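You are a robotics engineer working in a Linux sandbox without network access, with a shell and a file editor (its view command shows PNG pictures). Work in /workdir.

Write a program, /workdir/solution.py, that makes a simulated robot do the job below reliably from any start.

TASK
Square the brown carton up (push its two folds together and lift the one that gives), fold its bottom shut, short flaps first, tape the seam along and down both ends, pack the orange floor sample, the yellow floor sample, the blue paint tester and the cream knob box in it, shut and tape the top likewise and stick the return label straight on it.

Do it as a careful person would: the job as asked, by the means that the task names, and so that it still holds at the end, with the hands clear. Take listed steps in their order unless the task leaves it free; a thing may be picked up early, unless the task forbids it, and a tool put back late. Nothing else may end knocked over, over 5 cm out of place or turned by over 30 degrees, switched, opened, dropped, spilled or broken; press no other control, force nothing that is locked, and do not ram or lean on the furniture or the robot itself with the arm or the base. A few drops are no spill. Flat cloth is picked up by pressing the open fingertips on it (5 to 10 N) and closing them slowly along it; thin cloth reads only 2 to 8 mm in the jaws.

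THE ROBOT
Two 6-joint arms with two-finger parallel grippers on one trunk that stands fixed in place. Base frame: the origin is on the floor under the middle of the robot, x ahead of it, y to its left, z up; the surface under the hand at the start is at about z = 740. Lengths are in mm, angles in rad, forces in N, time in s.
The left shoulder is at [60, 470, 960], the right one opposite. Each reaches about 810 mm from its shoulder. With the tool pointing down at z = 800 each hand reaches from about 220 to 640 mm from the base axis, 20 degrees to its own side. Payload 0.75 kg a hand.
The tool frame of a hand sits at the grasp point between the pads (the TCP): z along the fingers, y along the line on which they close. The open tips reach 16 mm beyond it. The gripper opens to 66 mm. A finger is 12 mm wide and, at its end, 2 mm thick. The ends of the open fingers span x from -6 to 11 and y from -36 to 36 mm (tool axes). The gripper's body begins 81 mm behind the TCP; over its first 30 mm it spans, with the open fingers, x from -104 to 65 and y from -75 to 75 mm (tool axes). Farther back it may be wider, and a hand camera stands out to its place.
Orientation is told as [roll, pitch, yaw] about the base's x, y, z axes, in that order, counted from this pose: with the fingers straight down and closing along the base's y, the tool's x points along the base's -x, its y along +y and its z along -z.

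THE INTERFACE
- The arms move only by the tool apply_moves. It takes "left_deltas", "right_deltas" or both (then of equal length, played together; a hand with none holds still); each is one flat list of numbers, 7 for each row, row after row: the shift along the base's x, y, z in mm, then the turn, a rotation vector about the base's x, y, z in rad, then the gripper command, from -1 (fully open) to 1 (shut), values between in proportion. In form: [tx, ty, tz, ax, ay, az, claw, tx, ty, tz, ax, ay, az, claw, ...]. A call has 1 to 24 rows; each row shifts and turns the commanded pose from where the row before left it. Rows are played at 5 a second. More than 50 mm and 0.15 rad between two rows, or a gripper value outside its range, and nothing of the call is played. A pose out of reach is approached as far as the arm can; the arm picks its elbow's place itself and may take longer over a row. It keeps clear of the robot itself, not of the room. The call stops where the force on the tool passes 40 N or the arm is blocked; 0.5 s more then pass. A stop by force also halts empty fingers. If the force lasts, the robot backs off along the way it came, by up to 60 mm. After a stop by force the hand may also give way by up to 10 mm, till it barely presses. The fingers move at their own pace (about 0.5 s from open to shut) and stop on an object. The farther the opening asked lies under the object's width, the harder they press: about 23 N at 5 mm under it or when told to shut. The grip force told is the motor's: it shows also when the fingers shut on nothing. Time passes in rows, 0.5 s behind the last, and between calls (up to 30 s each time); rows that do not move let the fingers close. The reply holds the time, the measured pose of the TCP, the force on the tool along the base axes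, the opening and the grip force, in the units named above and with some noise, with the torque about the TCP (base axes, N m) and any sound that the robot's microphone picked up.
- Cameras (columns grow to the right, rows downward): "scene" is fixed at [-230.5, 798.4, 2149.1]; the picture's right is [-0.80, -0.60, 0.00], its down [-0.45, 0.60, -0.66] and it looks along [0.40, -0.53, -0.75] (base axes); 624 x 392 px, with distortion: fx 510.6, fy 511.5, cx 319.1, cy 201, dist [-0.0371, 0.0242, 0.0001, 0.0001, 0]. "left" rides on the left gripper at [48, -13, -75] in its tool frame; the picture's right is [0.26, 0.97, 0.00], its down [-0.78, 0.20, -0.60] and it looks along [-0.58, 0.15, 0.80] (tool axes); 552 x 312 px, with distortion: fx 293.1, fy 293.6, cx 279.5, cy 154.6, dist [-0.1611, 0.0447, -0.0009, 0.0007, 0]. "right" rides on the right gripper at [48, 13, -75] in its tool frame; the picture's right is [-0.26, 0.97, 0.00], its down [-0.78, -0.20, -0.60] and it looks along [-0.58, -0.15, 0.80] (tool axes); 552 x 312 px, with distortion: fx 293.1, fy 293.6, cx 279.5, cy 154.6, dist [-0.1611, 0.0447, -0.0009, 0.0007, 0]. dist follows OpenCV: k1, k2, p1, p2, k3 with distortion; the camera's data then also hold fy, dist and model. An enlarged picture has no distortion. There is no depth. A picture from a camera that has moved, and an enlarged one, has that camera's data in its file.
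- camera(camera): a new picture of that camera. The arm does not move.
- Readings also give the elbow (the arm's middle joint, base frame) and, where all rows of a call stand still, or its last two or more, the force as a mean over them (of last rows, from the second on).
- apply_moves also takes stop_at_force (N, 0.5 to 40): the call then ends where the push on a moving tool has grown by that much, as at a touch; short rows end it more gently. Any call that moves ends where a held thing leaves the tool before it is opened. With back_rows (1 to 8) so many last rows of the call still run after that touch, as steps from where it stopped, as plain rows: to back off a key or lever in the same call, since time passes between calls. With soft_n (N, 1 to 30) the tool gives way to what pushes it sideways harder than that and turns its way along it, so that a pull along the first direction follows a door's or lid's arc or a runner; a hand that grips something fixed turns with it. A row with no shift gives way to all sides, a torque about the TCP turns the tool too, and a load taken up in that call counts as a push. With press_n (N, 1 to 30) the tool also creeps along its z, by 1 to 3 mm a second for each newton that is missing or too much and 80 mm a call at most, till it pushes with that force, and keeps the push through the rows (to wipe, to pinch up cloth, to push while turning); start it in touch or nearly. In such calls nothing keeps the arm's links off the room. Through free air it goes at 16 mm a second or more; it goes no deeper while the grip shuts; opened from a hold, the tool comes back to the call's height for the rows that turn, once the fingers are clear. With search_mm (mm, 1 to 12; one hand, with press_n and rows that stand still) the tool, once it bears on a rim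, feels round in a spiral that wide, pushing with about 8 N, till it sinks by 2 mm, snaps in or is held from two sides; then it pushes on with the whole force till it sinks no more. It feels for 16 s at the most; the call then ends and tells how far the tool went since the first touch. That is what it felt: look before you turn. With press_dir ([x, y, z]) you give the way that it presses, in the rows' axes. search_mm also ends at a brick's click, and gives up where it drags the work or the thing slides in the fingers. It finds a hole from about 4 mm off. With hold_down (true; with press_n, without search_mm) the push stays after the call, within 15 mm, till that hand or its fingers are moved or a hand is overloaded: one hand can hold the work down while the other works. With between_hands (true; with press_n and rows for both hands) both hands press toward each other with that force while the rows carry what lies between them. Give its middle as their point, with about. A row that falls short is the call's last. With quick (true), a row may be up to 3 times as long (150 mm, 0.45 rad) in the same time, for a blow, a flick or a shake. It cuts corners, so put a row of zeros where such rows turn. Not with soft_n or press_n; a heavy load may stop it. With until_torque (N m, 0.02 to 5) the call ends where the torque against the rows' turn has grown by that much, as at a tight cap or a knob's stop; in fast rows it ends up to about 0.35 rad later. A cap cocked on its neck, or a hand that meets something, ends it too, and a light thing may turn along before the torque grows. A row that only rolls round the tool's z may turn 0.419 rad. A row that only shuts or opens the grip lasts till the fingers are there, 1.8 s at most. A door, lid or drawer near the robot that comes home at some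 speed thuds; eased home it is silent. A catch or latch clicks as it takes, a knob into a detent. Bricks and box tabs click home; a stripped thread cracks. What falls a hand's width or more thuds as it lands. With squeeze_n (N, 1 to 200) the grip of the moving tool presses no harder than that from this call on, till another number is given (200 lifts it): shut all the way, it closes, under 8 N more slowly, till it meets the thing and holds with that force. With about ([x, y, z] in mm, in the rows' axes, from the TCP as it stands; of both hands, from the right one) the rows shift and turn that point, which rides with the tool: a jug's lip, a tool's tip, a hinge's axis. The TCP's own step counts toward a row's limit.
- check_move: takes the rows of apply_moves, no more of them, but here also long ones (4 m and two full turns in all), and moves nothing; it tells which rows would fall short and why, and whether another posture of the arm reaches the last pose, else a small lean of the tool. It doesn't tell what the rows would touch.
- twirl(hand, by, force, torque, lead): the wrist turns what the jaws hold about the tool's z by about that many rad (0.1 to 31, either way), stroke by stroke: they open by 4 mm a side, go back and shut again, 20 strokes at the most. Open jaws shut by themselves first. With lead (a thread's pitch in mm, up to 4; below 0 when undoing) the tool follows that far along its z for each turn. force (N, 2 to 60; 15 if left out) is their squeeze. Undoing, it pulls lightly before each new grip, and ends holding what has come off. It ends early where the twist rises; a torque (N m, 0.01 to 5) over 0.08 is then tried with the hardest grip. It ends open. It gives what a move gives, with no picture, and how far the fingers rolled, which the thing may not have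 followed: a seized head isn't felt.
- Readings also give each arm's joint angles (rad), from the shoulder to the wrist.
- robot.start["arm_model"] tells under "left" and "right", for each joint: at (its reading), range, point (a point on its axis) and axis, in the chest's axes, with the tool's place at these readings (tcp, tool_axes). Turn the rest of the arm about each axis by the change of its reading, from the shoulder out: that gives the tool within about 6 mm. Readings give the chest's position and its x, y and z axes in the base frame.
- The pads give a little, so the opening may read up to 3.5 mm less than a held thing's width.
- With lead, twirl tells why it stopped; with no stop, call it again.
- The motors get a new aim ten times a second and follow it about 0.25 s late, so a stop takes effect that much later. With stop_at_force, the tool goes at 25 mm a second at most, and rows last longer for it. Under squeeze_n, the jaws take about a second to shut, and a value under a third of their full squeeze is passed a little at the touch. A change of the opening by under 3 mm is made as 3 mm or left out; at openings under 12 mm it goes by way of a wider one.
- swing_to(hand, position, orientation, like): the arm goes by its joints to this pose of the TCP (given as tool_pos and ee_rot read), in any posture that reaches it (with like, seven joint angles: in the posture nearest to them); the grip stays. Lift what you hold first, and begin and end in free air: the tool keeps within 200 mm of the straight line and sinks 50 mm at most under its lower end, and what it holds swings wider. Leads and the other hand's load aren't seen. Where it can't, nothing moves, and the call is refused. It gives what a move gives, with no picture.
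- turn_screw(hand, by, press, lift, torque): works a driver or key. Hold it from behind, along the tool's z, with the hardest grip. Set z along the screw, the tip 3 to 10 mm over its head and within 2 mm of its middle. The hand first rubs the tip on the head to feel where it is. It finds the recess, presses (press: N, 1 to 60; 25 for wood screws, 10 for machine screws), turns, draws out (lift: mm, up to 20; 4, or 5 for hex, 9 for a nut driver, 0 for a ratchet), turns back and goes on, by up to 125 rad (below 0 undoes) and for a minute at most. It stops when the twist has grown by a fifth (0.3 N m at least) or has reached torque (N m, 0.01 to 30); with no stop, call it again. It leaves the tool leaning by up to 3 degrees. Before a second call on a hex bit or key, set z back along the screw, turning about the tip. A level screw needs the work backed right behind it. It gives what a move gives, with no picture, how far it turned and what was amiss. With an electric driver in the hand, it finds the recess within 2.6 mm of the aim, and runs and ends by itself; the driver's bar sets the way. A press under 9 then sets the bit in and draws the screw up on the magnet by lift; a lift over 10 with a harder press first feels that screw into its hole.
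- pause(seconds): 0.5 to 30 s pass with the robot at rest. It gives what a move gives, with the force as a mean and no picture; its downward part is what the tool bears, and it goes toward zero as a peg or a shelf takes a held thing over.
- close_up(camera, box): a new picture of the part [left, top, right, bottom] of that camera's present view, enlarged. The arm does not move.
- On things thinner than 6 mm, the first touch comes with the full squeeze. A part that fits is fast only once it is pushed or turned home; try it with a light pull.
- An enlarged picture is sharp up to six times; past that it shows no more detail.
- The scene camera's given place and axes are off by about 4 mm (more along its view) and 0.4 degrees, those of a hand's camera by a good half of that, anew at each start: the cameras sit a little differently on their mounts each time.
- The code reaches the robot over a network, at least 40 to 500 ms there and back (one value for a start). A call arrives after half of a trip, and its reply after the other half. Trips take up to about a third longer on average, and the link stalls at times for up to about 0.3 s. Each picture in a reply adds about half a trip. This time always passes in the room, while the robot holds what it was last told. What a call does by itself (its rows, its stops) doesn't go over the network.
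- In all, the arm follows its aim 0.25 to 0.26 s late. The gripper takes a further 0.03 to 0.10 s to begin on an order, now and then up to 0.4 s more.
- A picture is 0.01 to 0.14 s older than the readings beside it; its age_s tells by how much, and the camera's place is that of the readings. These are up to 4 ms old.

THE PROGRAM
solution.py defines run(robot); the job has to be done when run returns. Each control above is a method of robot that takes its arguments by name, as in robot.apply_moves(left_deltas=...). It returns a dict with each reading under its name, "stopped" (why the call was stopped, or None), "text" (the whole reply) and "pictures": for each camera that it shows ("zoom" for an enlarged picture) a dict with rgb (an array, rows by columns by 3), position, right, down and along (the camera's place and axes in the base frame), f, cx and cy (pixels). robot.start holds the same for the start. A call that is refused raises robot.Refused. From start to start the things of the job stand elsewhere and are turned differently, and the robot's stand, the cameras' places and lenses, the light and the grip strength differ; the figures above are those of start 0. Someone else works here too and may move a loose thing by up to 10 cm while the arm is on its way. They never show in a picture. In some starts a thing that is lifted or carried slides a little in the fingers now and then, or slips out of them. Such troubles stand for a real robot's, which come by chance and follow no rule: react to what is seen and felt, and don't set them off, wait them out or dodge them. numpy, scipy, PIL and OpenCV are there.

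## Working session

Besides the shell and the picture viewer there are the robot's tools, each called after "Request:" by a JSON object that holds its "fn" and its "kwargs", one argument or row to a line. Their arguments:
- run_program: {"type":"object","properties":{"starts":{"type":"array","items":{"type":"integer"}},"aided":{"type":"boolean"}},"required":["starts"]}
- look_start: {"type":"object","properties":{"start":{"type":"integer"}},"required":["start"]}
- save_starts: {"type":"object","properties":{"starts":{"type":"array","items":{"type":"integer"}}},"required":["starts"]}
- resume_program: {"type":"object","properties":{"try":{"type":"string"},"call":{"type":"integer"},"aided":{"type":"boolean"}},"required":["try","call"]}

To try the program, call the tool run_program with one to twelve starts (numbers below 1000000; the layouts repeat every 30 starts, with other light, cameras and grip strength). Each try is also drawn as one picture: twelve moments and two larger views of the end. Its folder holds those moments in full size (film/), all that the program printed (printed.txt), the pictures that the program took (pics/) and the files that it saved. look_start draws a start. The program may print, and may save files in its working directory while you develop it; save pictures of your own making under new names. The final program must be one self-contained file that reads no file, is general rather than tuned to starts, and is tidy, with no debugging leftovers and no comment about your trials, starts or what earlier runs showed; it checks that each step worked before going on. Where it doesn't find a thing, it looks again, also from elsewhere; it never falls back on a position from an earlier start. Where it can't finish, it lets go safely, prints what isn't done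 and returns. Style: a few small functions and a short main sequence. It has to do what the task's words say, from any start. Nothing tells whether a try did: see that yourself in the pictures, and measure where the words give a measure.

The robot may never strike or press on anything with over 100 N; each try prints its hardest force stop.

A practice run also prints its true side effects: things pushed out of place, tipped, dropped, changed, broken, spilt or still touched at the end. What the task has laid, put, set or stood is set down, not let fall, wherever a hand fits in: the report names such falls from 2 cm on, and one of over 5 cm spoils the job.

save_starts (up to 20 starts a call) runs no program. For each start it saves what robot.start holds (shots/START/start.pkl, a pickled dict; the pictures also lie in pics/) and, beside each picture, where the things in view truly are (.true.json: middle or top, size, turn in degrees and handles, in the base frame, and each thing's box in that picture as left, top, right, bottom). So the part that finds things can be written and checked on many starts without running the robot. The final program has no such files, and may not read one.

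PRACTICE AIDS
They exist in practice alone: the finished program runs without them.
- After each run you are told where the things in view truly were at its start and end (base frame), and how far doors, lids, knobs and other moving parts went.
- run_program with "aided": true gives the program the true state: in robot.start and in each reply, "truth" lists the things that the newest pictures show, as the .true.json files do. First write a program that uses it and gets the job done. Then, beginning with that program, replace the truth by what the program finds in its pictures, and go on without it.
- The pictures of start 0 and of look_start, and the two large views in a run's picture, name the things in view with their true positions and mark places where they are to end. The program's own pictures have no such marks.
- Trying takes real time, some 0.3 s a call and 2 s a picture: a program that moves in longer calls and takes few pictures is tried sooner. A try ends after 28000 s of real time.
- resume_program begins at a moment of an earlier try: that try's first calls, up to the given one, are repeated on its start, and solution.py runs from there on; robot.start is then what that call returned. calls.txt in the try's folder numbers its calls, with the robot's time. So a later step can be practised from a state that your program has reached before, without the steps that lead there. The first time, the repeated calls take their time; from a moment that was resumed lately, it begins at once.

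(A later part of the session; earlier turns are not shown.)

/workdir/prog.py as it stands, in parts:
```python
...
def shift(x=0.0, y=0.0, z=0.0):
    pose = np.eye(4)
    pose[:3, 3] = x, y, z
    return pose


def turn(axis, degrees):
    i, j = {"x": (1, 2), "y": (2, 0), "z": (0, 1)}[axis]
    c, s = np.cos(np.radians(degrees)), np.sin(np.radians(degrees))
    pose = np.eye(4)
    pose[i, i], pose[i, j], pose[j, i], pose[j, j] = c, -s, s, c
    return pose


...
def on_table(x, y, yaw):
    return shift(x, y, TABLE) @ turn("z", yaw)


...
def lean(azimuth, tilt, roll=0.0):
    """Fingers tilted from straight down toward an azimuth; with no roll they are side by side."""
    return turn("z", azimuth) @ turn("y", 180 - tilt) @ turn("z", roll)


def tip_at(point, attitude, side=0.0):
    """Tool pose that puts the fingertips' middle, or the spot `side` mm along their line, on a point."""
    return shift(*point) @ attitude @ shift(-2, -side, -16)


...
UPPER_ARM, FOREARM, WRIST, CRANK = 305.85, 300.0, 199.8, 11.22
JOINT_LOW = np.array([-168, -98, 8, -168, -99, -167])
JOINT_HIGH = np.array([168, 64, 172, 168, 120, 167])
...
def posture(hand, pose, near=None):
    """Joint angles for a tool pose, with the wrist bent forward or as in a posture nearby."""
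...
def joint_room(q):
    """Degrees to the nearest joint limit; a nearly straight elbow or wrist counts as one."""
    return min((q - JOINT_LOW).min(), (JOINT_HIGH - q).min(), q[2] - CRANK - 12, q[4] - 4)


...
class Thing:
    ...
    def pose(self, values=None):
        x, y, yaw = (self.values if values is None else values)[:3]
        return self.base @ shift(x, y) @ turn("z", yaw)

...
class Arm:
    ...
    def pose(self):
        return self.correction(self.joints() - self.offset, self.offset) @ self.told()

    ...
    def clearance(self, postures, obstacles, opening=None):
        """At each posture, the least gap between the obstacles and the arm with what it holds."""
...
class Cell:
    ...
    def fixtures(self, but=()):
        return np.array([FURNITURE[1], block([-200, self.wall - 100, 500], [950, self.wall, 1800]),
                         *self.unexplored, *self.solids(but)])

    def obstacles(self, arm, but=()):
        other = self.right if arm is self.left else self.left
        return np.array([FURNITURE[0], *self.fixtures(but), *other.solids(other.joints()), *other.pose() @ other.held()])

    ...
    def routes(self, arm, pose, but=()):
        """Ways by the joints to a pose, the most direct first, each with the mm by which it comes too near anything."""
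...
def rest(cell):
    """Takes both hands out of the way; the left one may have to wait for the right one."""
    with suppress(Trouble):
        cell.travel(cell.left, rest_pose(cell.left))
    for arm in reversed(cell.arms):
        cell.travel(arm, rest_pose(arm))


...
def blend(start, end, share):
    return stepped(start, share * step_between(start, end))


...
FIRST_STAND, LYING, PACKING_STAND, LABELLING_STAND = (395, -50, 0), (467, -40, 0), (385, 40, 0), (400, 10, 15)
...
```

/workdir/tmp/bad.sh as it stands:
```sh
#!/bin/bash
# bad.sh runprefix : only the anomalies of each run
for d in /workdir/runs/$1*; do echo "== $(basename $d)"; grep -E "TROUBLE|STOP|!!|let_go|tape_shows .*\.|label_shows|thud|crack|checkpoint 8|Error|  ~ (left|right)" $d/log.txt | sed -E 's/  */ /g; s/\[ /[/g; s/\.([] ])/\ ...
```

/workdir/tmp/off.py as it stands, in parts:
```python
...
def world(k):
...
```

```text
truly, at the end (base frame, mm): brown carton middle [478.0, 30.0, 792.0], turned -74.0 degrees; return label middle [364.0, -3.0, 845.0], turned 20.0 degrees; red tape gun middle [469.0, -413.0, 769.0], turned -6.0 degrees; brown carton left wall middle [368.0, 114.0, 792.0], turned to 90.0 degrees (shut 90.0, open 0.0); brown carton left top flap middle [380.0, 75.0, 837.0], turned to 93.2 degrees (shut 90.0, open 0.0); brown carton right top flap middle [420.0, -62.0, 836.0], turned to 94.2 degrees (shut 90.0, open 0.0); brown carton right wall middle [431.0, -100.0, 792.0], turned to 90.0 degrees (shut 90.0, open 0.0)
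truly, parts that move: brown carton back bottom flap turns from 90 (shut) to 0 (open) degrees: 0 at the start, -82.8 to 90.6 on the way, 90 at the end; brown carton back wall turns from 90 (shut) to 0 (open) degrees: 178 at the start, 45 to 178 on the way, 90 at the end; brown carton back top flap turns from 90 (shut) to 0 (open) degrees: 0 at the start, -4.4 to 90.6 on the way, 90.5 at the end; brown carton front bottom flap turns from 90 (shut) to 0 (open) degrees: 0 at the start, -0.1 to 90.6 on the way, 90 at the end; brown carton left bottom flap turns from 90 (shut) to 0 (open) degrees: 0 at the start, -12.6 to 167 on the way, 89.7 at the end; brown carton left wall turns from 90 (shut) to 0 (open) degrees: 2 at the start, 2 to 135 on the way, 90 at the end; brown carton front top flap turns from 90 (shut) to 0 (open) degrees: 0 at the start, -0.9 to 90.6 on the way, 90.5 at the end; brown carton left top flap turns from 90 (shut) to 0 (open) degrees: 0 at the start, -12.2 to 165.1 on the way, 93.2 at the end
done

start 102: the program ran to its end; ended at 1420 s after 661 calls; force stops 0; side effects: none; picture: runs/111_start102/film.png
truly, at the start (base frame, mm): brown carton middle [371.0, 54.0, 742.0], turned -67.0 degrees; orange floor sample middle [326.0, 259.0, 750.0], turned -98.0 degrees; brown carton inside top [330.0, 37.0, 823.0], turned -67.0 degrees; yellow floor sample middle [455.0, 279.0, 750.0], turned -180.0 degrees; blue paint tester middle [452.0, 381.0, 760.0], turned 48.0 degrees; cream knob box middle [591.0, 57.0, 759.0], turned -119.0 degrees; return label middle [648.0, -198.0, 815.0], turned -83.0 degrees; brown carton back bottom flap middle [348.0, -128.0, 751.0], turned to 0.0 degrees (shut 90.0, open 0.0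); brown carton back wall middle [433.0, -93.0, 751.0], turned to 178.0 degrees (shut 90.0, open 0.0); brown carton front bottom flap middle [287.0, 19.0, 742.0], turned to 0.0 degrees (shut 90.0, open 0.0); brown carton left bottom flap middle [279.0, 49.0, 748.0], turned to 0.0 degrees (shut 90.0, open 0.0); brown carton left wall middle [360.0, 82.0, 748.0], turned to 2.0 degrees (shut 90.0, open 0.0); brown carton back top flap middle [517.0, -58.0, 751.0], turned to 0.0 degrees (shut 90.0, open 0.0); brown carton left top flap middle [441.0, 116.0, 748.0], turned to 0.0 degrees (shut 90.0, open 0.0); brown carton front top flap middle [456.0, 89.0, 742.0], turned to 0.0 degrees (shut 90.0, open 0.0); red tape gun middle [424.0, -347.0, 769.0], turned -13.0 degrees
truly, at the end (base frame, mm): brown carton middle [478.0, 25.0, 792.0], turned -73.0 degrees; return label middle [362.0, -2.0, 845.0], turned 17.0 degrees; red tape gun middle [415.0, -345.0, 769.0], turned -14.0 degrees; brown carton left wall middle [366.0, 110.0, 792.0], turned to 91.9 degrees (shut 90.0, open 0.0); brown carton left top flap middle [377.0, 71.0, 836.0], turned to 94.1 degrees (shut 90.0, open 0.0); brown carton right top flap middle [421.0, -64.0, 837.0], turned to 92.5 degrees (shut 90.0, open 0.0); brown carton right wall middle [432.0, -103.0, 792.0], turned to 91.9 degrees (shut 90.0, open 0.0)
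truly, parts that move: brown carton back bottom flap turns from 90 (shut) to 0 (open) degrees: 0 at the start, -78.5 to 90.5 on the way, 90 at the end; brown carton back wall turns from 90 (shut) to 0 (open) degrees: 178 at the start, 45 to 178 on the way, 88.1 at the end; brown carton front bottom flap turns from 90 (shut) to 0 (open) degrees: 0 at the start, -0.1 to 90.4 on the way, 90 at the end; brown carton left bottom flap turns from 90 (shut) to 0 (open) degrees: 0 at the start, -12.8 to 166.8 on the way, 89.7 at the end; brown carton left wall turns from 90 (shut) to 0 (open) degrees: 2 at the start, 2 to 135 on the way, 91.9 at the end; brown carton back top flap turns from 90 (shut) to 0 (open) degrees: 0 at the start, -5 to 90.4 on the way, 90.4 at the end; brown carton left top flap turns from 90 (shut) to 0 (open) degrees: 0 at the start, -12.6 to 166.4 on the way, 94.1 at the end; brown carton front top flap turns from 90 (shut) to 0 (open) degrees: 0 at the start, -0.9 to 90.4 on the way, 90.3 at the end
done
```

```bash
cd /workdir; tmp/bad.sh 111; for s in 112 107; do grep -E "slide|raise_flap|lift_wall|watch_carton" runs/111_start$s/log.txt | cut -c1-200; done; tail -22 runs/111_start113/log.txt | cut -c1-200; tail -8 runs/111_start92/log.txt | cut -c1-220; grep -h lift_wall runs/111*/log.txt | cut -c1-170; echo; grep -h lift_wall runs/107*/log.txt | cut -c1-170; diff <(sed -n '/^def pin_pose/,/^def stand_up/p' src/6_carton.py) <(sed -n '/^def pin_pose/,/^def stand_up/p' src_bak15/6_carton.py)
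```

```text
== 111_start102
470/1017 == checkpoint 8 after pack it o[54 4 17]/-1/0 y[3 6 17]/-2/0 k[-53 8 25]/-1/3 p[15 7 48]/47/0
655/1404 label_shows True fit 0.99 [-36 5 90] 
== 111_start107
86/237 !! stopped in row 12 (left hand): the held thing left the tool [travel:717]
86/237 set_down TROUBLE a move was stopped (stopped in row 12 (left hand): the held thing left the tool; the commanded pose is now the measured one)
94/252 let_go
186/445 ~ left hand OOR: row 1 (row 1: the arm would meet the other arm; short by 7.0 mm and 0.052 rad) [lift_wall:1046]
187/446 ~ left hand OOR: row 1 (row 1: the arm would meet the other arm; short by 18.0 mm and 0.122 rad) [lift_wall:1046]
188/447 ~ left hand OOR: row 1 (row 1: the arm would meet the other arm; short by 22.0 mm and 0.14 rad) [lift_wall:1046]
188/447 lift_wall TROUBLE a move was stopped (out of reach)
191/450 ~ left hand OOR: row 1 (row 1: the arm would meet the other arm; short by 13.0 mm and 0.0 rad) [let_go:1752]
192/451 ~ left hand OOR: row 1 (row 1: the arm would meet the other arm; short by 20.0 mm and 0.0 rad) [let_go:1752]
193/452 ~ left hand OOR: row 1 (row 1: the arm would meet the other arm; short by 29.0 mm and 0.0 rad) [let_go:1752]
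201/481 let_go
210/496 STOP in square the carton Trouble(the carton is not as expected) 
218/523 let_go
== 111_start110
436/972 == checkpoint 8 after pack it o[54 2 17]/0/0 y[4 4 17]/0/0 k[-53 7 26]/-1/0 p[15 6 48]/18/0
609/1340 label_shows True fit 0.92 [-34 5 90] 
== 111_start112
180/417 ~ left hand OOR: row 5 (row 5: the arm would meet the other arm; short by 7.0 mm and 0.017 rad) [lift_wall:1044]
181/418 ~ left hand OOR: row 1 (row 1: the arm would meet the other arm; short by 33.0 mm and 0.122 rad) [lift_wall:1046]
181/418 lift_wall TROUBLE a move was stopped (out of reach)
184/421 ~ left hand OOR: row 1 (row 1: the arm would meet the other arm; short by 14.0 mm and 0.0 rad) [let_go:1752]
185/422 ~ left hand OOR: row 1 (row 1: the arm would meet the other arm; short by 12.0 mm and 0.017 rad) [let_go:1752]
186/423 ~ left hand OOR: row 1 (row 1: the arm would meet the other arm; short by 23.0 mm and 0.017 rad) [let_go:1752]
194/452 let_go
203/470 STOP in square the carton Trouble(the carton is not as expected) 
211/498 let_go
== 111_start113
108/258 STOP in square the carton ValueError(zero-size array to reduction operation minimum which has no identity) IZE), 3)), end, 4)
ValueError: zero-size array to reduction operation minimum which has no identity
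116/272 let_go
== 111_start115
125/314 ~ left hand OOR: row 1 (row 1: the arm would meet the other arm; short by 7.0 mm and 0.035 rad) [lift_wall:1046]
365/862 ~ left hand OOR: row 13 (row 13: the arm is stretched; short by 6.0 mm and 0.07 rad) [travel:717]
436/1002 == checkpoint 8 after pack it o[54 -0 17]/0/0 y[2 4 17]/0/0 k[-53 3 25]/-4/3 p[15 -2 48]/88/0
645/1432 label_shows True fit 0.91 [-37 -2 88] 
== 111_start27
529/1237 == checkpoint 8 after pack it o[54 -3 17]/0/0 y[6 1 17]/0/0 k[-51 3 25]/-4/3 p[12 1 48]/-38/0
738/1685 label_shows True fit 0.90 [-35 5 90] 
== 111_start57
427/1002 !! stopped in row 5 (left hand): the held thing left the tool [travel:717]
427/1002 stow TROUBLE a move was stopped (stopped in row 5 (left hand): the held thing left the tool; the commanded pose is now the measured one)
434/1016 let_go
452/1047 pick_up TROUBLE the orange sample cannot be reached
452/1047 stow TROUBLE the orange sample cannot be reached
459/1059 let_go
466/1074 pick_up TROUBLE the knob box cannot be reached
473/1086 let_go
480/1101 draw_near TROUBLE the orange sample cannot be reached
487/1113 let_go
494/1128 draw_near TROUBLE the orange sample cannot be reached
501/1140 let_go
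655/1429 == checkpoint 8 after pack it o[55 2 17]/0/0 y[2 2 17]/-1/0 k[-54 6 25]/-3/3 p[15 2 48]/-36/0
839/1836 label_shows True fit 0.90 [-38 -1 90] 
== 111_start87
511/1250 == checkpoint 8 after pack it o[54 4 17]/0/0 y[2 6 17]/0/0 k[-53 9 26]/-5/0 p[14 6 48]/-38/0
706/1693 label_shows True fit 0.92 [-34 1 90] 
== 111_start91
508/1067 == checkpoint 8 after pack it o[54 2 17]/0/0 y[-2 5 17]/0/0 k[-50 3 26]/0/0 p[14 4 48]/13/0
694/1437 label_shows True fit 0.97 [-37 -2 88] 
== 111_start92
336/728 lay_down TROUBLE the left hand has no free way
336/728 STOP in turn it over Trouble(the left hand has no free way) 
345/747 let_go
== 111_start95
83/220 pick_up TROUBLE the yellow sample is not in the fingers
91/235 let_go
487/1042 == checkpoint 8 after pack it o[54 4 17]/0/0 y[4 2 17]/-1/0 k[-50 4 25]/-1/3 p[14 -1 48]/79/0
677/1425 label_shows True fit 0.93 [-36 2 94] 
130/300 watch_carton fit 0.98 [ 464. -110.    9.    2.    0.    0.    0.    0.] | [452. -29. 742.] -81.0/0 lw:2
140/320 slide   l err[ 1. -0. -0.] w0 r err[ 1.  0. -3.] w0 | [463.  61. 742.] -89.0/0 lw:2
144/327 watch_carton fit 0.98 [465. -22.   0.   2.   0.   0.   0.   0.] | [463.  61. 742.] -89.0/0 lw:2
162/365 raise_flap   l err[-4.  1. -7.] w66 r err[ 1.  2. -4.] w24 | [459.  53. 742.] -88.0/0 bbf:-40 lw:2
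166/374 watch_carton fit 0.95 [464. -29.   2.   2.   0.   0. -38.   0.] | [459.  53. 742.] -88.0/0 bbf:-40 lw:2
180/417   ~ left hand out of reach, approached as far as the arm can: row 5 (row 5: the arm would meet the other arm; short by 7.0 mm and 0.017 rad) ['lift_wall:1044', 'play:654']
181/418   ~ left hand out of reach, approached as far as the arm can: row 1 (row 1: the arm would meet the other arm; short by 33.0 mm and 0.122 rad) ['lift_wall:1046', 'play:654']
181/418 lift_wall TROUBLE a move was stopped (out of reach)
203/470 watch_carton fit 0.47 [464. -29.   2.   2.   0.   0. -38.   0.] | [516.  74. 742.] -106.0/0 bbf:-40 lw:54
137/329 watch_carton fit 0.98 [383. -29.  13.   2.   0.   0.   0.   0.] | [366.  53. 742.] -77.0/0 lw:2
146/348 slide   l err[-2.  3. -7.] w0 r err[ 0. -2. -6.] w0 | [459.  74. 742.] -88.0/0 lw:2
150/356 watch_carton fit 0.98 [460. -12.   1.   2.   0.   0.   0.   0.] | [459.  74. 742.] -88.0/0 lw:2
169/395 raise_flap   l err[-1. -1. -6.] w66 r err[ 1. -4. -9.] w24 | [453.  63. 742.] -86.0/0 bbf:-40 lw:2
173/404 watch_carton fit 0.96 [457. -22.   3.   2.   0.   0. -38.   0.] | [453.  63. 742.] -86.0/0 bbf:-40 lw:2
186/445   ~ left hand out of reach, approached as far as the arm can: row 1 (row 1: the arm would meet the other arm; short by 7.0 mm and 0.052 rad) ['lift_wall:1046', 'play:654']
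187/446   ~ left hand out of reach, approached as far as the arm can: row 1 (row 1: the arm would meet the other arm; short by 18.0 mm and 0.122 rad) ['lift_wall:1046', 'play:654']
188/447   ~ left hand out of reach, approached as far as the arm can: row 1 (row 1: the arm would meet the other arm; short by 22.0 mm and 0.14 rad) ['lift_wall:1046', 'play:654']
188/447 lift_wall TROUBLE a move was stopped (out of reach)
210/496 watch_carton fit 0.53 [457. -22.   3.   2.   0.   0. -38.   0.] | [446.  56. 742.] -83.0/0 bbf:-39 lw:55 rbf:-1
71/196 set_down [450 370   0]
73/199 is_there yellow sample fit 0.97 [635. 202. -78.] miss [-5.  1.  1.]
75/202 is_there yellow sample fit 0.87 [638. 202. -78.] miss [-2.  1.  1.]
82/211 pick_up yellow sample l err[ -2.  -0. -11.] w48 r err[4. 0. 9.] w66
88/223 release [ 5. -1.  5.]
89/225 set_down [ 490  280 -150]
90/226 == checkpoint 2 after lay the goods ready 
94/234 watch_carton fit 0.98 [431.  -6.  -2.   2.   0.   0.   0.   0.] | [435.  73. 742.] -92.0/0 lw:2
104/251 slide   l err[ 1.  3. -4.] w0 r err[ 3.  1. -0.] w0 | [464.  60. 742.] -91.0/0 lw:2
108/258 watch_carton fit 0.98 [462. -20.  -0.   2.   0.   0.   0.   0.] | [464.  60. 742.] -91.0/0 lw:2
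108/258 STOP in square the carton ValueError('zero-size array to reduction operation minimum which has no identity') IZE), 3)), end, 4)
                                                       ~~~~~~~^^^^^^^^^^^^^^^^^^^^^^^^^^^^^^^^^^^^^^^^^^^^^^^^^^
  File "solution.py", line 1805, in room_at
    return apart(footprints(places, size), cell.solids([cell.carton, *cell.goods]))
  File "solution.py", line 206, in apart
    return gaps(samples(solids, 12), others).min()
           ~~~~~~~~~~~~~~~~~~~~~~~~~~~~~~~~~~~~~^^
    return umr_minimum(a, axis, None, out, keepdims, initial, where)
ValueError: zero-size array to reduction operation minimum which has no identity

116/272 let_go
322/696 release [0. 1. 2.]
324/698 put_gun_back   l err[-3.  1.  6.] w0 r err[1. 0. 1.] w48 | [ 358. -140.  871.] -34.0/90 bbf:90 fbf:90 ftf:1 lbf:95 lw:92 rbf:95
330/714 watch_carton fit 0.82 [405. -72.  56.  90.  90.  96.  90.  96.] | [ 358. -140.  871.] -34.0/90 bbf:90 fbf:90 ftf:1 lbf:95 lw:92 rbf:94
335/727 tape_shows ################
336/728 == checkpoint 6 after shut and tape the bottom 
336/728 lay_down TROUBLE the left hand has no free way
336/728 STOP in turn it over Trouble('the left hand has no free way') 
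345/747 let_go
177/404 lift_wall   l err[-1. -3. 11.] w0 r err[ 2.  4. -6.] w50 | [459.  47. 742.] -93.0/0 bbf:-36 lw:93
186/445   ~ left hand out of reach, approached as far as the arm can: row 1 (row 1: the arm would meet the other arm; short by 7.0 mm and 0.052 rad) ['lift_wall:1046', 'p
187/446   ~ left hand out of reach, approached as far as the arm can: row 1 (row 1: the arm would meet the other arm; short by 18.0 mm and 0.122 rad) ['lift_wall:1046', '
188/447   ~ left hand out of reach, approached as far as the arm can: row 1 (row 1: the arm would meet the other arm; short by 22.0 mm and 0.14 rad) ['lift_wall:1046', 'p
188/447 lift_wall TROUBLE a move was stopped (out of reach)
148/362 lift_wall   l err[-1. -3. 10.] w0 r err[ 0.  1. -8.] w50 | [457.  48. 742.] -93.0/0 bbf:-38 lbf:-1 lw:93
180/417   ~ left hand out of reach, approached as far as the arm can: row 5 (row 5: the arm would meet the other arm; short by 7.0 mm and 0.017 rad) ['lift_wall:1044', 'p
181/418   ~ left hand out of reach, approached as far as the arm can: row 1 (row 1: the arm would meet the other arm; short by 33.0 mm and 0.122 rad) ['lift_wall:1046', '
181/418 lift_wall TROUBLE a move was stopped (out of reach)
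125/314   ~ left hand out of reach, approached as far as the arm can: row 1 (row 1: the arm would meet the other arm; short by 7.0 mm and 0.035 rad) ['lift_wall:1046', 'p
132/338 lift_wall   l err[-0. -2. 12.] w0 r err[ 1.  3. -4.] w50 | [457.  45. 742.] -89.0/0 bbf:-37 lw:92
224/545 lift_wall   l err[-3. -2. 11.] w0 r err[ 0.  2. -7.] w50 | [472.  94. 742.] -88.0/0 bbf:-38 btf:-1 fbf:1 ftf:1 lbf:-1 ltf:-1 lw:93 rtf:1
206/483 lift_wall   l err[-1. -5. 10.] w0 r err[  1.   2. -10.] w50 | [474.  87. 742.] -92.0/0 bbf:-25 btf:-1 ltf:1 lw:93 rtf:1
203/523 lift_wall   l err[-2. -5. 12.] w0 r err[ 3.  2. -7.] w50 | [476.  95. 742.] -90.0/0 bbf:-27 btf:-1 ftf:1 ltf:-1 lw:93 rbf:-1 rtf:1
212/459 lift_wall   l err[ 0. -3. 14.] w0 r err[ 2.  3. -5.] w51 | [454.  35. 742.] -89.0/0 bbf:-37 lw:92 rbf:-1
185/416 lift_wall   l err[ 2. -5. 13.] w0 r err[ 3.  0. -6.] w50 | [458.  29. 742.] -89.0/0 bbf:-37 fbf:1 lbf:-1 lw:93
179/420 lift_wall   l err[-0. -3. 11.] w0 r err[-0.  0. -7.] w50 | [455.  46. 742.] -94.0/0 bbf:-37 btf:1 fbf:1 lw:92

204/402   ~ left hand out of reach, approached as far as the arm can: row 5 (row 5: the arm would meet the robot's body; short by 6.0 mm and 0.017 rad) ['lift_wall:1036',
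219/454 lift_wall   l err[-0. -4. 13.] w0 r err[ 2.  3. -6.] w50 | [453.  34. 742.] -87.0/0 bbf:-37 fbf:1 lw:93
161/369 lift_wall   l err[-1. -4. 13.] w0 r err[ 3.  2. -4.] w50 | [456.  44. 742.] -89.0/0 bbf:-37 fbf:1 lw:92
182/393 lift_wall TROUBLE a move was stopped (out of reach)
200/427   ~ left hand out of reach, approached as far as the arm can: row 4 (row 4: the arm would meet the robot's body; short by 3.0 mm and 0.0 rad) ['lift_wall:1036', '
217/480 lift_wall   l err[-0. -4. 12.] w0 r err[ 2.  1. -7.] w50 | [457.  47. 742.] -94.0/0 bbf:-37 btf:1 fbf:1 lbf:-1 lw:93
229/547 lift_wall   l err[ 0. -5. 15.] w0 r err[ 1.  2. -4.] w50 | [455.  42. 742.] -86.0/0 bbf:-37 fbf:1 lw:93
155/349   ~ left hand out of reach, approached as far as the arm can: row 4 (row 4: the arm would meet the robot's body; short by 7.0 mm and 0.017 rad) ['lift_wall:1036',
173/403 lift_wall   l err[-0. -3. 14.] w0 r err[ 4.  1. -6.] w50 | [453.  67. 742.] -89.0/0 bbf:-37 lw:92
168/412 lift_wall   l err[-2. -4. 13.] w0 r err[ 1.  1. -7.] w50 | [453.  39. 742.] -89.0/0 bbf:-38 fbf:1 lw:93
177/437 lift_wall   l err[-1. -5. 15.] w0 r err[ 4.  3. -3.] w50 | [458.  33. 742.] -90.0/0 bbf:-36 lw:93
170/411 lift_wall   l err[-0. -2. 14.] w0 r err[ 2.  3. -5.] w50 | [457.  40. 742.] -88.0/0 bbf:-37 fbf:1 lw:93
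211/457 lift_wall   l err[-0. -4. 14.] w0 r err[ 0.  4. -8.] w50 | [466.  37. 742.] -88.0/0 bbf:-37 fbf:1 lw:92
173/435 lift_wall   l err[ 1. -2. 12.] w0 r err[ 2.  2. -4.] w50 | [449.  39. 742.] -87.0/0 bbf:-37 lw:93
146/358 lift_wall   l err[ 0. -5. 14.] w0 r err[ 2.  3. -4.] w50 | [449.  44. 742.] -90.0/0 bbf:-37 fbf:1 lbf:-1 lw:93
189/478 lift_wall   l err[-1. -6. 12.] w0 r err[ 2.  1. -4.] w50 | [462.  55. 742.] -87.0/0 bbf:-37 lw:93
1c1
< def pin_pose(front, x=-116, y=-80, z=5, azimuth=-12, tilt=43):
---
> def pin_pose(front, x=-116, y=-80, z=5, azimuth=-8, tilt=47):
43,44c43,44
<     cell.travel(left, pin_pose(front, -130, z=62))
<     cell.settle({left: pin_pose(front, -119, z=14)}, step=12)
---
>     cell.travel(left, pin_pose(front, -135, z=45))
>     cell.settle({left: pin_pose(front, z=14)}, step=12)
54c54
<     way = (-50, 30, -25, 44), (-10, 36, -30, 40), (40, 48, -22, 36), (100, 48, -8, 30), (170, 60, -8, 30), (250, 160, -8, 35)
---
>     way = (-50, 30, -25, 47), (-10, 36, -30, 40), (40, 48, -22, 36), (100, 48, -8, 30), (170, 60, -8, 30), (250, 160, -8, 35)
```

View /workdir/runs/111_start112/film.png

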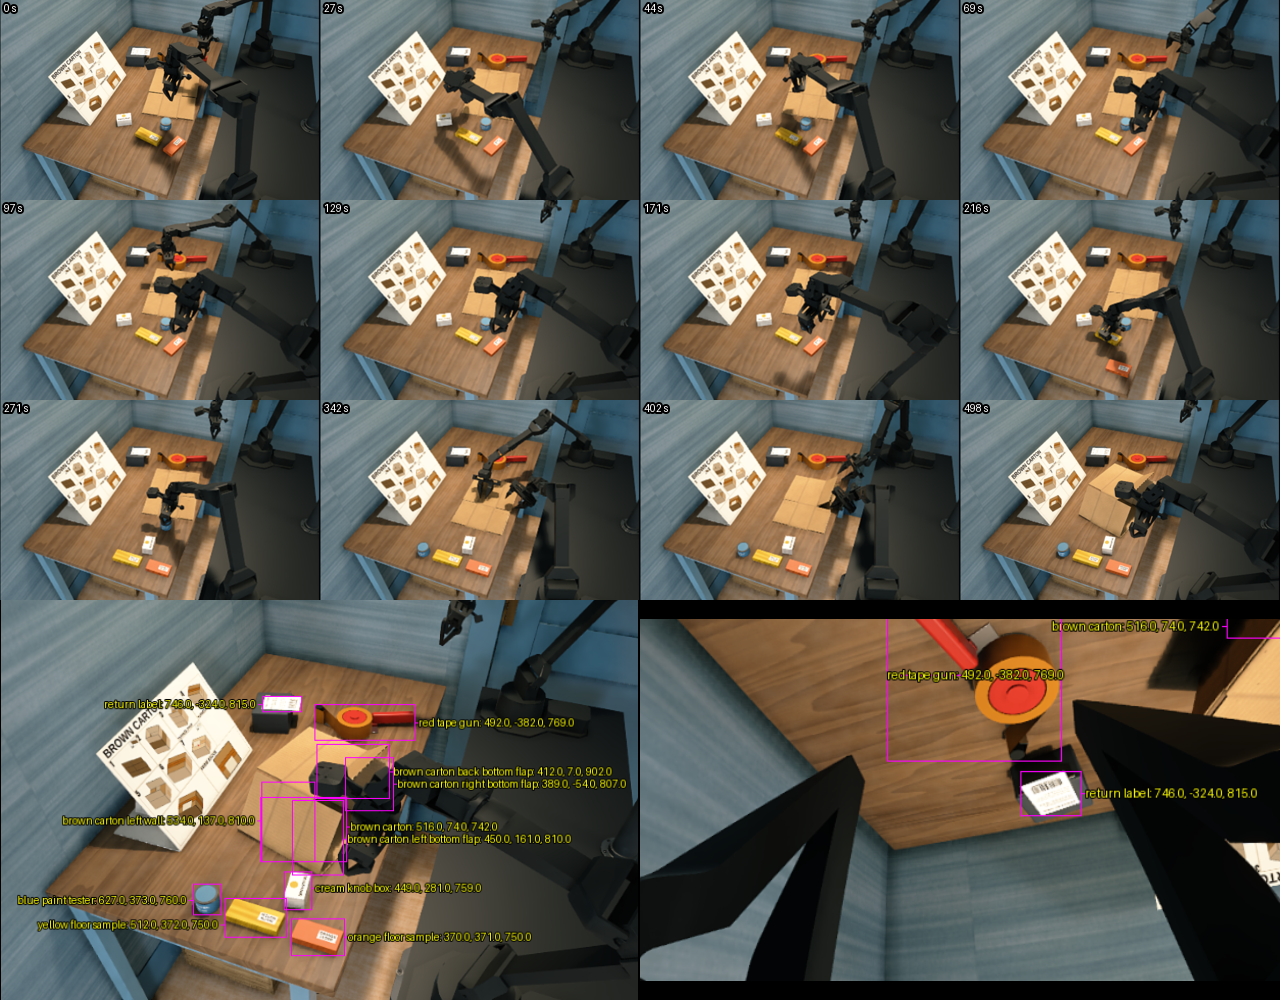

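```bash
cd /workdir && ls runs/107_start60 | grep -v jpg | tr '\n' ' '; grep -h "robot's body" runs/10[2-7]*/log.txt | sed -E 's/.*left hand out of reach, approached as far as the arm can//' | cut -c1-170 | head -30;  grep -E "fold_long|watch_carton|roll |end_tape" runs/111_start92/log.txt | tail -24 | cut -c1-170; cat > tmp/t29.py <<'EOF'
from off import *
r,cell=world(2); c=cell.carton; c.pitch=90
for t,v in zip(cell.goods,((367,372,0),(549,328,90),(469,357,90),(667,220,0))): t.values[:]=v
rest(cell)
for p in ((386,-82,47),(390,-52,53),(405,-72,56),(405,-72,52),(400,-80,60),(400,-50,58),(410,-95,50),(395,-70,40)):
    c.values[:]=*p,90,90,96,90,96; out=[]
    for arm in cell.arms:
        mid=c.pose()@shift(z=131)
        for off,back in ((20,60),(14,0),(0,0)):
            P=(mid @ shift(-60, arm.side * (113 + off), -12) @ turn("y", -50) @ shift(z=back) @ tip_at([0, 0, 0], lean(-90 * arm.side, 42, -90 * arm.side), 33 * arm.side))
            q=posture(arm.hand,P); out.append('%s jr%.0f cl%.0f'%(q.round().astype(int) if back else '',joint_room(q),arm.clearance([q],cell.obstacles(arm))[0]))
            if back: out.append(str([round(s) for _,s in cell.routes(arm,P)][:6]))
    print(p,*out)
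EOF
cd tmp; timeout 100 python3 t29.py
```

```text
162_Carton.pkl 177_Carton.pkl 199_Carton.pkl 225_Carton.pkl 245_Carton.pkl 258_Carton.pkl 285_Carton.pkl 358_Carton.pkl 379_Carton.pkl 398_Carton.pkl 427_Carton.pkl 453_Carton.pkl 479_Carton.pkl 509_Carton.pkl 522_Carton.pkl 549_Carton.pkl 629_Carton.pkl 657_Carton.pkl calls.txt ckpt_1.pkl ckpt_10.pkl ckpt_11.pkl ckpt_12.pkl ckpt_2.pkl ckpt_3.pkl ckpt_4.pkl ckpt_5.pkl ckpt_6.pkl ckpt_7.pkl ckpt_8.pkl ckpt_9.pkl film film.png log.txt pics printed.txt solution.py trace.txt : row 5 (row 5: the arm would meet the robot's body; short by 3.0 mm and 0.0 rad) ['lift_wall:1036', 'play:654']
: row 5 (row 5: the arm would meet the robot's body; short by 6.0 mm and 0.017 rad) ['lift_wall:1036', 'play:654']
: row 16 (row 16: the arm would meet the robot's body; short by 13.0 mm and 0.052 rad) ['travel:717', 'play:654']
: row 1 (row 1: the arm would meet the robot's body; short by 10.0 mm and 0.035 rad) ['travel:717', 'play:654']
: row 1 (row 1: the arm would meet the robot's body; short by 25.0 mm and 0.07 rad) ['settle:676', 'play:654']
: row 16 (row 16: the arm would meet the robot's body; short by 10.0 mm and 0.035 rad) ['travel:717', 'play:654']
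: row 1 (row 1: the arm would meet the robot's body; short by 7.0 mm and 0.035 rad) ['travel:717', 'play:654']
: row 1 (row 1: the arm would meet the robot's body; short by 14.0 mm and 0.052 rad) ['settle:676', 'play:654']
: row 4 (row 4: the arm would meet the robot's body; short by 3.0 mm and 0.0 rad) ['lift_wall:1036', 'play:654']
: row 16 (row 16: the arm would meet the robot's body; short by 5.0 mm and 0.017 rad) ['travel:717', 'play:654']
: row 4 (row 4: the arm would meet the robot's body; short by 7.0 mm and 0.017 rad) ['lift_wall:1036', 'play:654']
191/433 watch_carton fit 0.95 [461.  32.   1.  92.   0.   0. -37.   0.] | [458.  29. 742.] -89.0/0 bbf:-37 fbf:1 lbf:-1 lw:93
209/474 watch_carton fit 0.98 [399. -45.  -1.  90.   3.  -2. -35.  -1.] | [313. -43. 871.] -91.0/90 bbf:-37 fbf:1 lw:90 rbf:-1
222/506 watch_carton fit 0.92 [399. -46.  -1.  90.   3.  96. -35.  96.] | [313. -43. 871.] -92.0/90 bbf:-37 fbf:1 ftf:1 lbf:95 lw:90 rbf:95
245/550 fold_long_flaps   l err[-4.  1.  0.] w65 r err[-0. -1. -5.] w28 | [ 324. -139.  871.] -46.0/90 bbf:90 fbf:90 ftf:1 lbf:95 lw:92 rbf:95
249/556 watch_carton fit 0.85 [386. -82.  45.  90.  90.  96.  90.  96.] | [ 324. -139.  871.] -46.0/90 bbf:90 fbf:90 lbf:95 lw:92 rbf:95
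291/615   roll [-125.  -23.] read [  -1. -131.  -30.]  [  5. -13.  -6.] w21.8 rip
292/616   roll [-125.   -6.] read [  -3. -129.  -19.]  [  2.  -8. -10.] w21.8
293/618   roll [-125.    8.] read [  -2. -129.   -4.]  [ 2. -9. -9.] w21.8 rip
294/621   roll [-124.   28.] read [   1. -122.   25.]  [ 5. -6. -4.] w21.8 rip
295/626   roll [-102.   31.] read [ -2. -94.  28.]  [ 5. -3. -4.] w21.8
296/628   roll [-102.   18.] read [  -4. -101.   20.]  [ 4. -3.  8.] w21.8
297/633   roll [15. 18.] read [-3. 12. 21.]  [-4. -1.  5.] w21.8 rip, rip, rip, rip
300/642   roll [85. 18.] read [-4. 92. 21.]  [-5. -1.  8.] w21.8 rip, rip, rip
303/647   roll [106.  18.] read [ -4. 105.  21.]  [-4. -3.  5.] w21.8 rip
304/650   roll [124.  18.] read [ -5. 116.  20.]  [-5. -4.  3.] w21.8
305/655   roll [141.   3.] read [ -2. 139.   7.]  [-6. -9. -4.] w21.8
306/656   roll [141.  -0.] read [ -2. 140.   4.]  [ 0.  0. -1.] w21.8
307/657   roll [133.  -2.] read [ -3. 130.  -8.]  [ 9. 16. -6.] w21.8
308/658   roll [129.  -2.] read [ -3. 129.  -7.]  [ 8. 15. -6.] w21.8 rip
309/659   roll [126. -25.] read [ -3. 127. -28.]  [ 2.  9. -4.] w21.8 rip
310/660   roll [123. -31.] read [ -5. 123. -37.]  [ 6. 15. -7.] w21.8 rip
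311/660 end_tape   l err[17.  7.  6.] w0 r err[ -6.   0. -12.] w22 | [ 351. -140.  875.] -36.0/89 bbf:90 btf:2 fbf:90 lbf:95 lw:92 rbf:95
313/668   roll [185.  50.] read [ -2. 180.  40.]  [ 7.  5. -3.] w21.8 snap
330/714 watch_carton fit 0.82 [405. -72.  56.  90.  90.  96.  90.  96.] | [ 358. -140.  871.] -34.0/90 bbf:90 fbf:90 ftf:1 lbf:95 lw:92 rbf:94
(386, -82, 47) [ -93   51   55   62   82 -134] jr13 cl31 [12, 0, 10, 0, 0, 10]  jr16 cl9  jr14 cl-0 [   6   16  120   69   70 -103] jr48 cl31 [0, 0, 0, 0, 0, 0]  jr39 cl9  jr39 cl0
(390, -52, 53) [ -92   53   52   61   88 -135] jr11 cl31 [17, 0, 14, 0, 12, 17]  jr15 cl9  jr14 cl-0 [ 10  22 110  67  73 -99] jr42 cl31 [0, 0, 0, 0, 0, 0]  jr33 cl9  jr34 cl-0
(405, -72, 56) [ -90   73   11   62   98 -118] jr-12 cl31 []  jr7 cl9  jr4 cl0 [  7  26 102  62  79 -98] jr38 cl31 [0, 0, 0, 0, 0, 0]  jr29 cl9  jr30 cl0
(405, -72, 52) [ -90   57   44   61   87 -130] jr7 cl31 [16, 0, 13, 0, 11, 16]  jr12 cl9  jr10 cl-0 [   7   23  108   65   75 -100] jr41 cl31 [0, 0, 0, 0, 0, 0]  jr32 cl9  jr33 cl-0
(400, -80, 60) [ -90   74   11   62  102 -120] jr-12 cl27 []  jr-5 cl9  jr-13 cl1 [  7  29  97  60  83 -98] jr35 cl31 [0, 0, 0, 0, 0, 0]  jr27 cl9  jr28 cl-0
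(400, -50, 58) [ -90   63   32   61   95 -128] jr1 cl31 [21, 17, 13, 21, 21, 21]  jr10 cl9  jr8 cl0 [ 10  28  99  63  78 -97] jr36 cl31 [0, 0, 0, 0, 0, 0]  jr27 cl9  jr29 cl-0
(410, -95, 50) [ -90   61   35   62   87 -125] jr3 cl31 [16, 0, 13, 0, 11, 16]  jr9 cl9  jr7 cl0 [   4   21  111   65   75 -101] jr43 cl31 [0, 0, 0, 0, 0, 0]  jr34 cl9  jr35 cl-0
(395, -70, 40) [ -92   40   78   67   71 -141] jr24 cl31 [6, 0, 5, 0, 0, 7]  jr19 cl9  jr21 cl-0 [   9   11  128   77   63 -104] jr44 cl31 [0, 0, 0, 0, 0, 0]  jr42 cl9  jr43 cl0
```

```bash
cd /workdir && sed -n 1034,1037p runs/107_start60/solution.py; sed -n 1044,1046p runs/111_start112/solution.py; for d in runs/10[2-7]* runs/111*; do p=$(grep -B1 -m1 -E "lift_wall|robot's body" $d/log.txt | head -1 | grep -oE "fit [0-9.]+ \[[^]]*\]" | sed -E 's/  */ /g' | cut -d' ' -f3-6); n=$(grep -E "robot's body|other arm" $d/log.txt | head -3 | sed -E "s/.*meet the ([a-z']+).*short by ([0-9.]+) mm.*\['([a-z_]+:[0-9]+).*/\1 \2 \3/" | tr '\n' ';'); echo "$(basename $d) $p $n $(grep -m1 survey $d/log.txt | cut -d' ' -f3-14)"; done | grep -E "107_|111_|;"; grep -n "check_move" -r src harness.py tmp/*.py | head -5; sed -n '/^def links/,/^def posture/p' src/1_poses.py
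```

```text
    cell.travel(left, pin_pose(front, -135, z=45))
    cell.settle({left: pin_pose(front, z=14)}, step=12)
    cell.go(left, pin_pose(front), push=[0, 0, -10], step=4, free=False)
    cell.travel(right, pinch_pose(front, wall) @ shift(z=-50))
    cell.go(left, pin_pose(front, -128, z=17), push=[0, 0, 0], step=8)
    way = (-50, 30, -25, 44), (-10, 36, -30, 40), (40, 48, -22, 36), (100, 48, -8, 30), (170, 60, -8, 30), (250, 160, -8, 35)
    cell.go(left, *[pin_pose(front, -131, *station) for station in way])
102_start26 [458. -30. 2. 2. robot's 3.0 lift_wall:1036; [[0.8, 0.1, 0.3, -0.2, -0.6, -3.0], [0.8, 0.5, -0.3, 0.5, -3.6, 1.8]]
107_start60 [458. -33. 3. 2. robot's 6.0 lift_wall:1036; [[1.2, -0.4, 0.5, -2.5, 0.0, 1.0], [0.7, 0.3, 0.0, -1.4, -2.1, -1.4]]
107_start64 [459. -26. 1. 2.  [[0.6, -0.1, 0.2, -1.5, -0.2, -3.0], [-0.7, 0.1, 0.3, 2.0, -0.7, -1.0]]
107_start65 [450. -17. -3. 2. robot's 13.0 travel:717;robot's 10.0 travel:717;robot's 25.0 settle:676; [[0.7, 0.1, 0.1, -1.2, 1.5, 1.6], [0.1, -0.0, 0.2, 0.9, -0.5, -0.1]]
107_start68 [459. -28. 3. 2.  [[-0.6, 0.2, 0.2, 1.7, -0.3, -0.9], [1.6, 0.5, -0.4, -3.6, -0.4, -4.5]]
107_start69 [452. -6. 1. 2. robot's 5.0 travel:717;robot's 7.0 lift_wall:1036; [[1.0, 0.0, -0.1, -3.3, -0.8, 0.4], [-0.4, 0.0, 0.1, 0.7, -0.0, -3.1]]
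107_start74 [457. -27. 1. 2.  [[-1.7, 0.3, -0.6, 3.7, -0.7, -2.1], [-0.3, 0.5, -0.5, -0.2, 1.2, 0.3]]
107_start75 [457. -33. 0. 2.  [[-0.0, 0.4, -0.2, 1.8, 0.7, 2.7], [0.2, 0.4, -0.5, 1.0, -1.0, 3.2]]
107_start76 [460. -32. 2. 2.  [[-0.6, 0.0, 0.3, 0.3, -2.2, 3.7], [-0.8, 0.2, -0.3, 1.4, 0.6, -2.3]]
107_start78 [462. -30. 2. 2.  [[-0.3, 0.1, -0.3, 0.1, 1.3, 0.2], [-0.2, -0.0, 0.3, 0.8, 1.0, -0.8]]
107_start79 [457. -29. 3. 2.  [[0.5, 0.2, -0.2, -0.9, -0.3, -2.1], [-1.6, -0.2, 0.3, 4.3, -1.1, -0.1]]
107_start81 [458. -28. 1. 2.  [[-0.5, 0.4, -0.4, 1.3, -1.8, -1.7], [-0.9, 0.1, 0.2, 2.1, -2.2, 0.1]]
107_start88 [462. -17. 3. 2.  [[-0.2, 0.1, -0.1, -0.1, -0.3, 0.4], [0.3, 0.6, -0.6, -0.6, 0.5, -2.3]]
111_start102 [453. -23. -3. 2.  [[0.6, -0.1, 0.2, -1.7, 0.6, 3.0], [-0.9, 0.3, -0.2, 2.2, 0.7, -2.4]]
111_start107 [457. -22. 3. 2. other 7.0 lift_wall:1046;other 18.0 lift_wall:1046;other 22.0 lift_wall:1046; [[0.0, -0.2, 0.2, -1.7, -1.3, 0.9], [-1.3, 0.1, 0.1, 1.4, 2.2, -3.4]]
111_start110 [451. -17. -3. 2.  [[0.2, 0.1, 0.1, -1.1, 0.9, 0.2], [0.2, 0.1, 0.2, -0.2, 0.5, -1.3]]
111_start112 [464. -29. 2. 2. other 7.0 lift_wall:1044;other 33.0 lift_wall:1046;other 14.0 let_go:1752; [[-1.1, 0.4, -0.5, 2.2, -0.4, -1.9], [-0.9, 0.3, -0.3, 1.5, 0.9, -2.7]]
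111_start113   [[0.9, -0.2, 0.6, -2.1, -0.2, -3.8], [0.5, 0.4, -0.1, -0.7, -0.5, 0.0]]
111_start115 [455. -27. 1. 2. other 7.0 lift_wall:1046; [[-1.3, 0.6, -0.2, 3.3, -1.5, 0.3], [-0.0, 0.1, 0.2, 0.3, -0.3, -2.0]]
111_start27 [480. 38. 5. 2.  [[0.4, 0.1, 0.3, 0.4, 0.3, 0.3], [0.4, 0.2, 0.2, 0.3, -2.0, -1.3]]
111_start57 [473. 39. 2. 2.  [[0.5, 0.1, 0.2, 0.4, 0.3, 0.2], [0.4, 0.2, 0.2, 0.2, -2.1, -1.7]]
111_start87 [479. 38. 3. 2.  [[0.5, 0.0, 0.2, 0.3, 0.3, 0.2], [0.6, 0.3, 0.0, 0.2, -1.9, -1.0]]
111_start91 [463. -33. 2. 2.  [[0.2, 0.3, -0.6, 1.1, -0.1, 1.6], [0.8, 0.4, -0.3, -0.8, -2.9, -4.3]]
111_start92 [463. -34. 2. 2.  [[-0.1, -0.0, 0.2, 0.4, -1.1, 2.8], [1.9, 0.7, -0.6, -5.0, -1.3, 0.6]]
111_start95 [451. -17. -3. 2.  [[0.7, 0.4, -0.1, -1.1, 1.6, 1.5], [-0.1, -0.1, 0.3, 1.0, -0.5, -0.5]]
def links(hand, q):
    """Poses of the upper arm, the forearm and the tool at these joint angles."""
    upper = shift(*shoulder(hand)) @ turn("z", q[0]) @ turn("y", q[1] + CRANK)
    fore = upper @ shift(z=UPPER_ARM) @ turn("y", q[2] - CRANK) @ turn("z", q[3])
    return upper, fore, fore @ shift(z=FOREARM) @ turn("y", q[4]) @ turn("z", q[5]) @ shift(z=WRIST)


def posture(hand, pose, near=None):grep: runs/103_start1001/log.txt: No such file or directory
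grep: runs/103_start1001/log.txt: No such file or directory
grep: runs/103_start1001/log.txt: No such file or directory
grep: runs/103_start1002/log.txt: No such file or directory
grep: runs/103_start1002/log.txt: No such file or directory
grep: runs/103_start1002/log.txt: No such file or directory
grep: runs/103_start1003/log.txt: No such file or directory
grep: runs/103_start1003/log.txt: No such file or directory
grep: runs/103_start1003/log.txt: No such file or directory
```

```bash
cd /workdir/tmp && cat > t29.py <<'EOF'
from off import *
r,cell=world(2); c=cell.carton; c.pitch=90
for t,v in zip(cell.goods,((367,372,0),(549,328,90),(469,357,90),(667,220,0))): t.values[:]=v
rest(cell)
for p in ((386,-82,47),(390,-52,53),(405,-72,56),(400,-80,60),(400,-50,62),(415,-100,55),(395,-70,35)):
    c.values[:]=*p,90,90,96,90,96; start,end=c.pose(),on_table(*LYING)
    def middle(share):
        edge = blend(start @ shift(83), end @ shift(-131), min(share / 0.55, 1))
        return edge @ shift(z=np.interp(share, (0, 0.1, 0.55, 0.75), (0, 13, 13, 0))) @ turn("y", 90 * share) @ shift(-83, 0, 131)
    out=[]
    for pitch in (-50,-42,-34,-26):
        def squeeze(arm, share, off=0, back=0):
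            return (middle(share) @ shift(-60, arm.side * (113 + off), -12) @ turn("y", np.interp(share, (0, 0.35), (pitch, -25)) - 90 * share)
                @ shift(z=back) @ tip_at([0, 0, 0], lean(-90 * arm.side, 42, -90 * arm.side), 33 * arm.side))
        s=str(pitch)
        for arm in cell.arms:
            qs=[posture(arm.hand,P) for P in [squeeze(arm,0,20,60),*[squeeze(arm,x) for x in np.linspace(0,1,10)]]]
            jr=[joint_room(q) for q in qs]; k=np.argmin(jr); q=qs[k]; j=np.r_[q-JOINT_LOW,JOINT_HIGH-q,q[2]-CRANK-12,q[4]-4].argmin()
            s+=' %s:%.0f@%d/%d cl%.0f'%(arm.hand[0],min(jr),k,j,arm.clearance(qs,cell.fixtures([c])).min())
        out.append(s)
    print(p,*out,sep=' | ')
EOF
timeout 100 python3 t29.py
```

```text
(386, -82, 47) | -50 l:9@5/13 cl43 r:15@6/13 cl77 | -42 l:9@5/13 cl47 r:15@6/13 cl82 | -34 l:9@5/13 cl51 r:15@6/13 cl86 | -26 l:9@5/13 cl56 r:15@6/13 cl90
(390, -52, 53) | -50 l:9@5/13 cl43 r:15@6/13 cl83 | -42 l:9@5/13 cl47 r:15@6/13 cl90 | -34 l:9@5/13 cl52 r:15@6/13 cl91 | -26 l:9@5/13 cl56 r:15@6/13 cl91
(405, -72, 56) | -50 l:-12@0/12 cl46 r:15@6/13 cl78 | -42 l:6@0/7 cl52 r:15@6/13 cl84 | -34 l:9@5/13 cl58 r:15@6/13 cl90 | -26 l:9@5/13 cl63 r:15@6/13 cl91
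(400, -80, 60) | -50 l:-13@1/7 cl44 r:15@6/13 cl77 | -42 l:-12@0/12 cl51 r:15@6/13 cl84 | -34 l:2@0/7 cl56 r:15@6/13 cl89 | -26 l:10@5/13 cl60 r:15@6/13 cl91
(400, -50, 62) | -50 l:-12@0/12 cl44 r:15@6/13 cl82 | -42 l:-0@0/7 cl51 r:15@6/13 cl91 | -34 l:10@5/13 cl55 r:15@6/13 cl91 | -26 l:10@5/13 cl60 r:15@6/13 cl91
(415, -100, 55) | -50 l:-12@0/12 cl50 r:15@6/13 cl68 | -42 l:-12@0/12 cl57 r:15@6/13 cl72 | -34 l:6@0/7 cl62 r:15@6/13 cl77 | -26 l:10@5/13 cl68 r:15@6/13 cl82
(395, -70, 35) | -50 l:8@5/13 cl43 r:15@6/13 cl91 | -42 l:8@5/13 cl56 r:15@6/13 cl91 | -34 l:8@5/13 cl63 r:15@6/13 cl91 | -26 l:8@5/13 cl69 r:15@6/13 cl91
```

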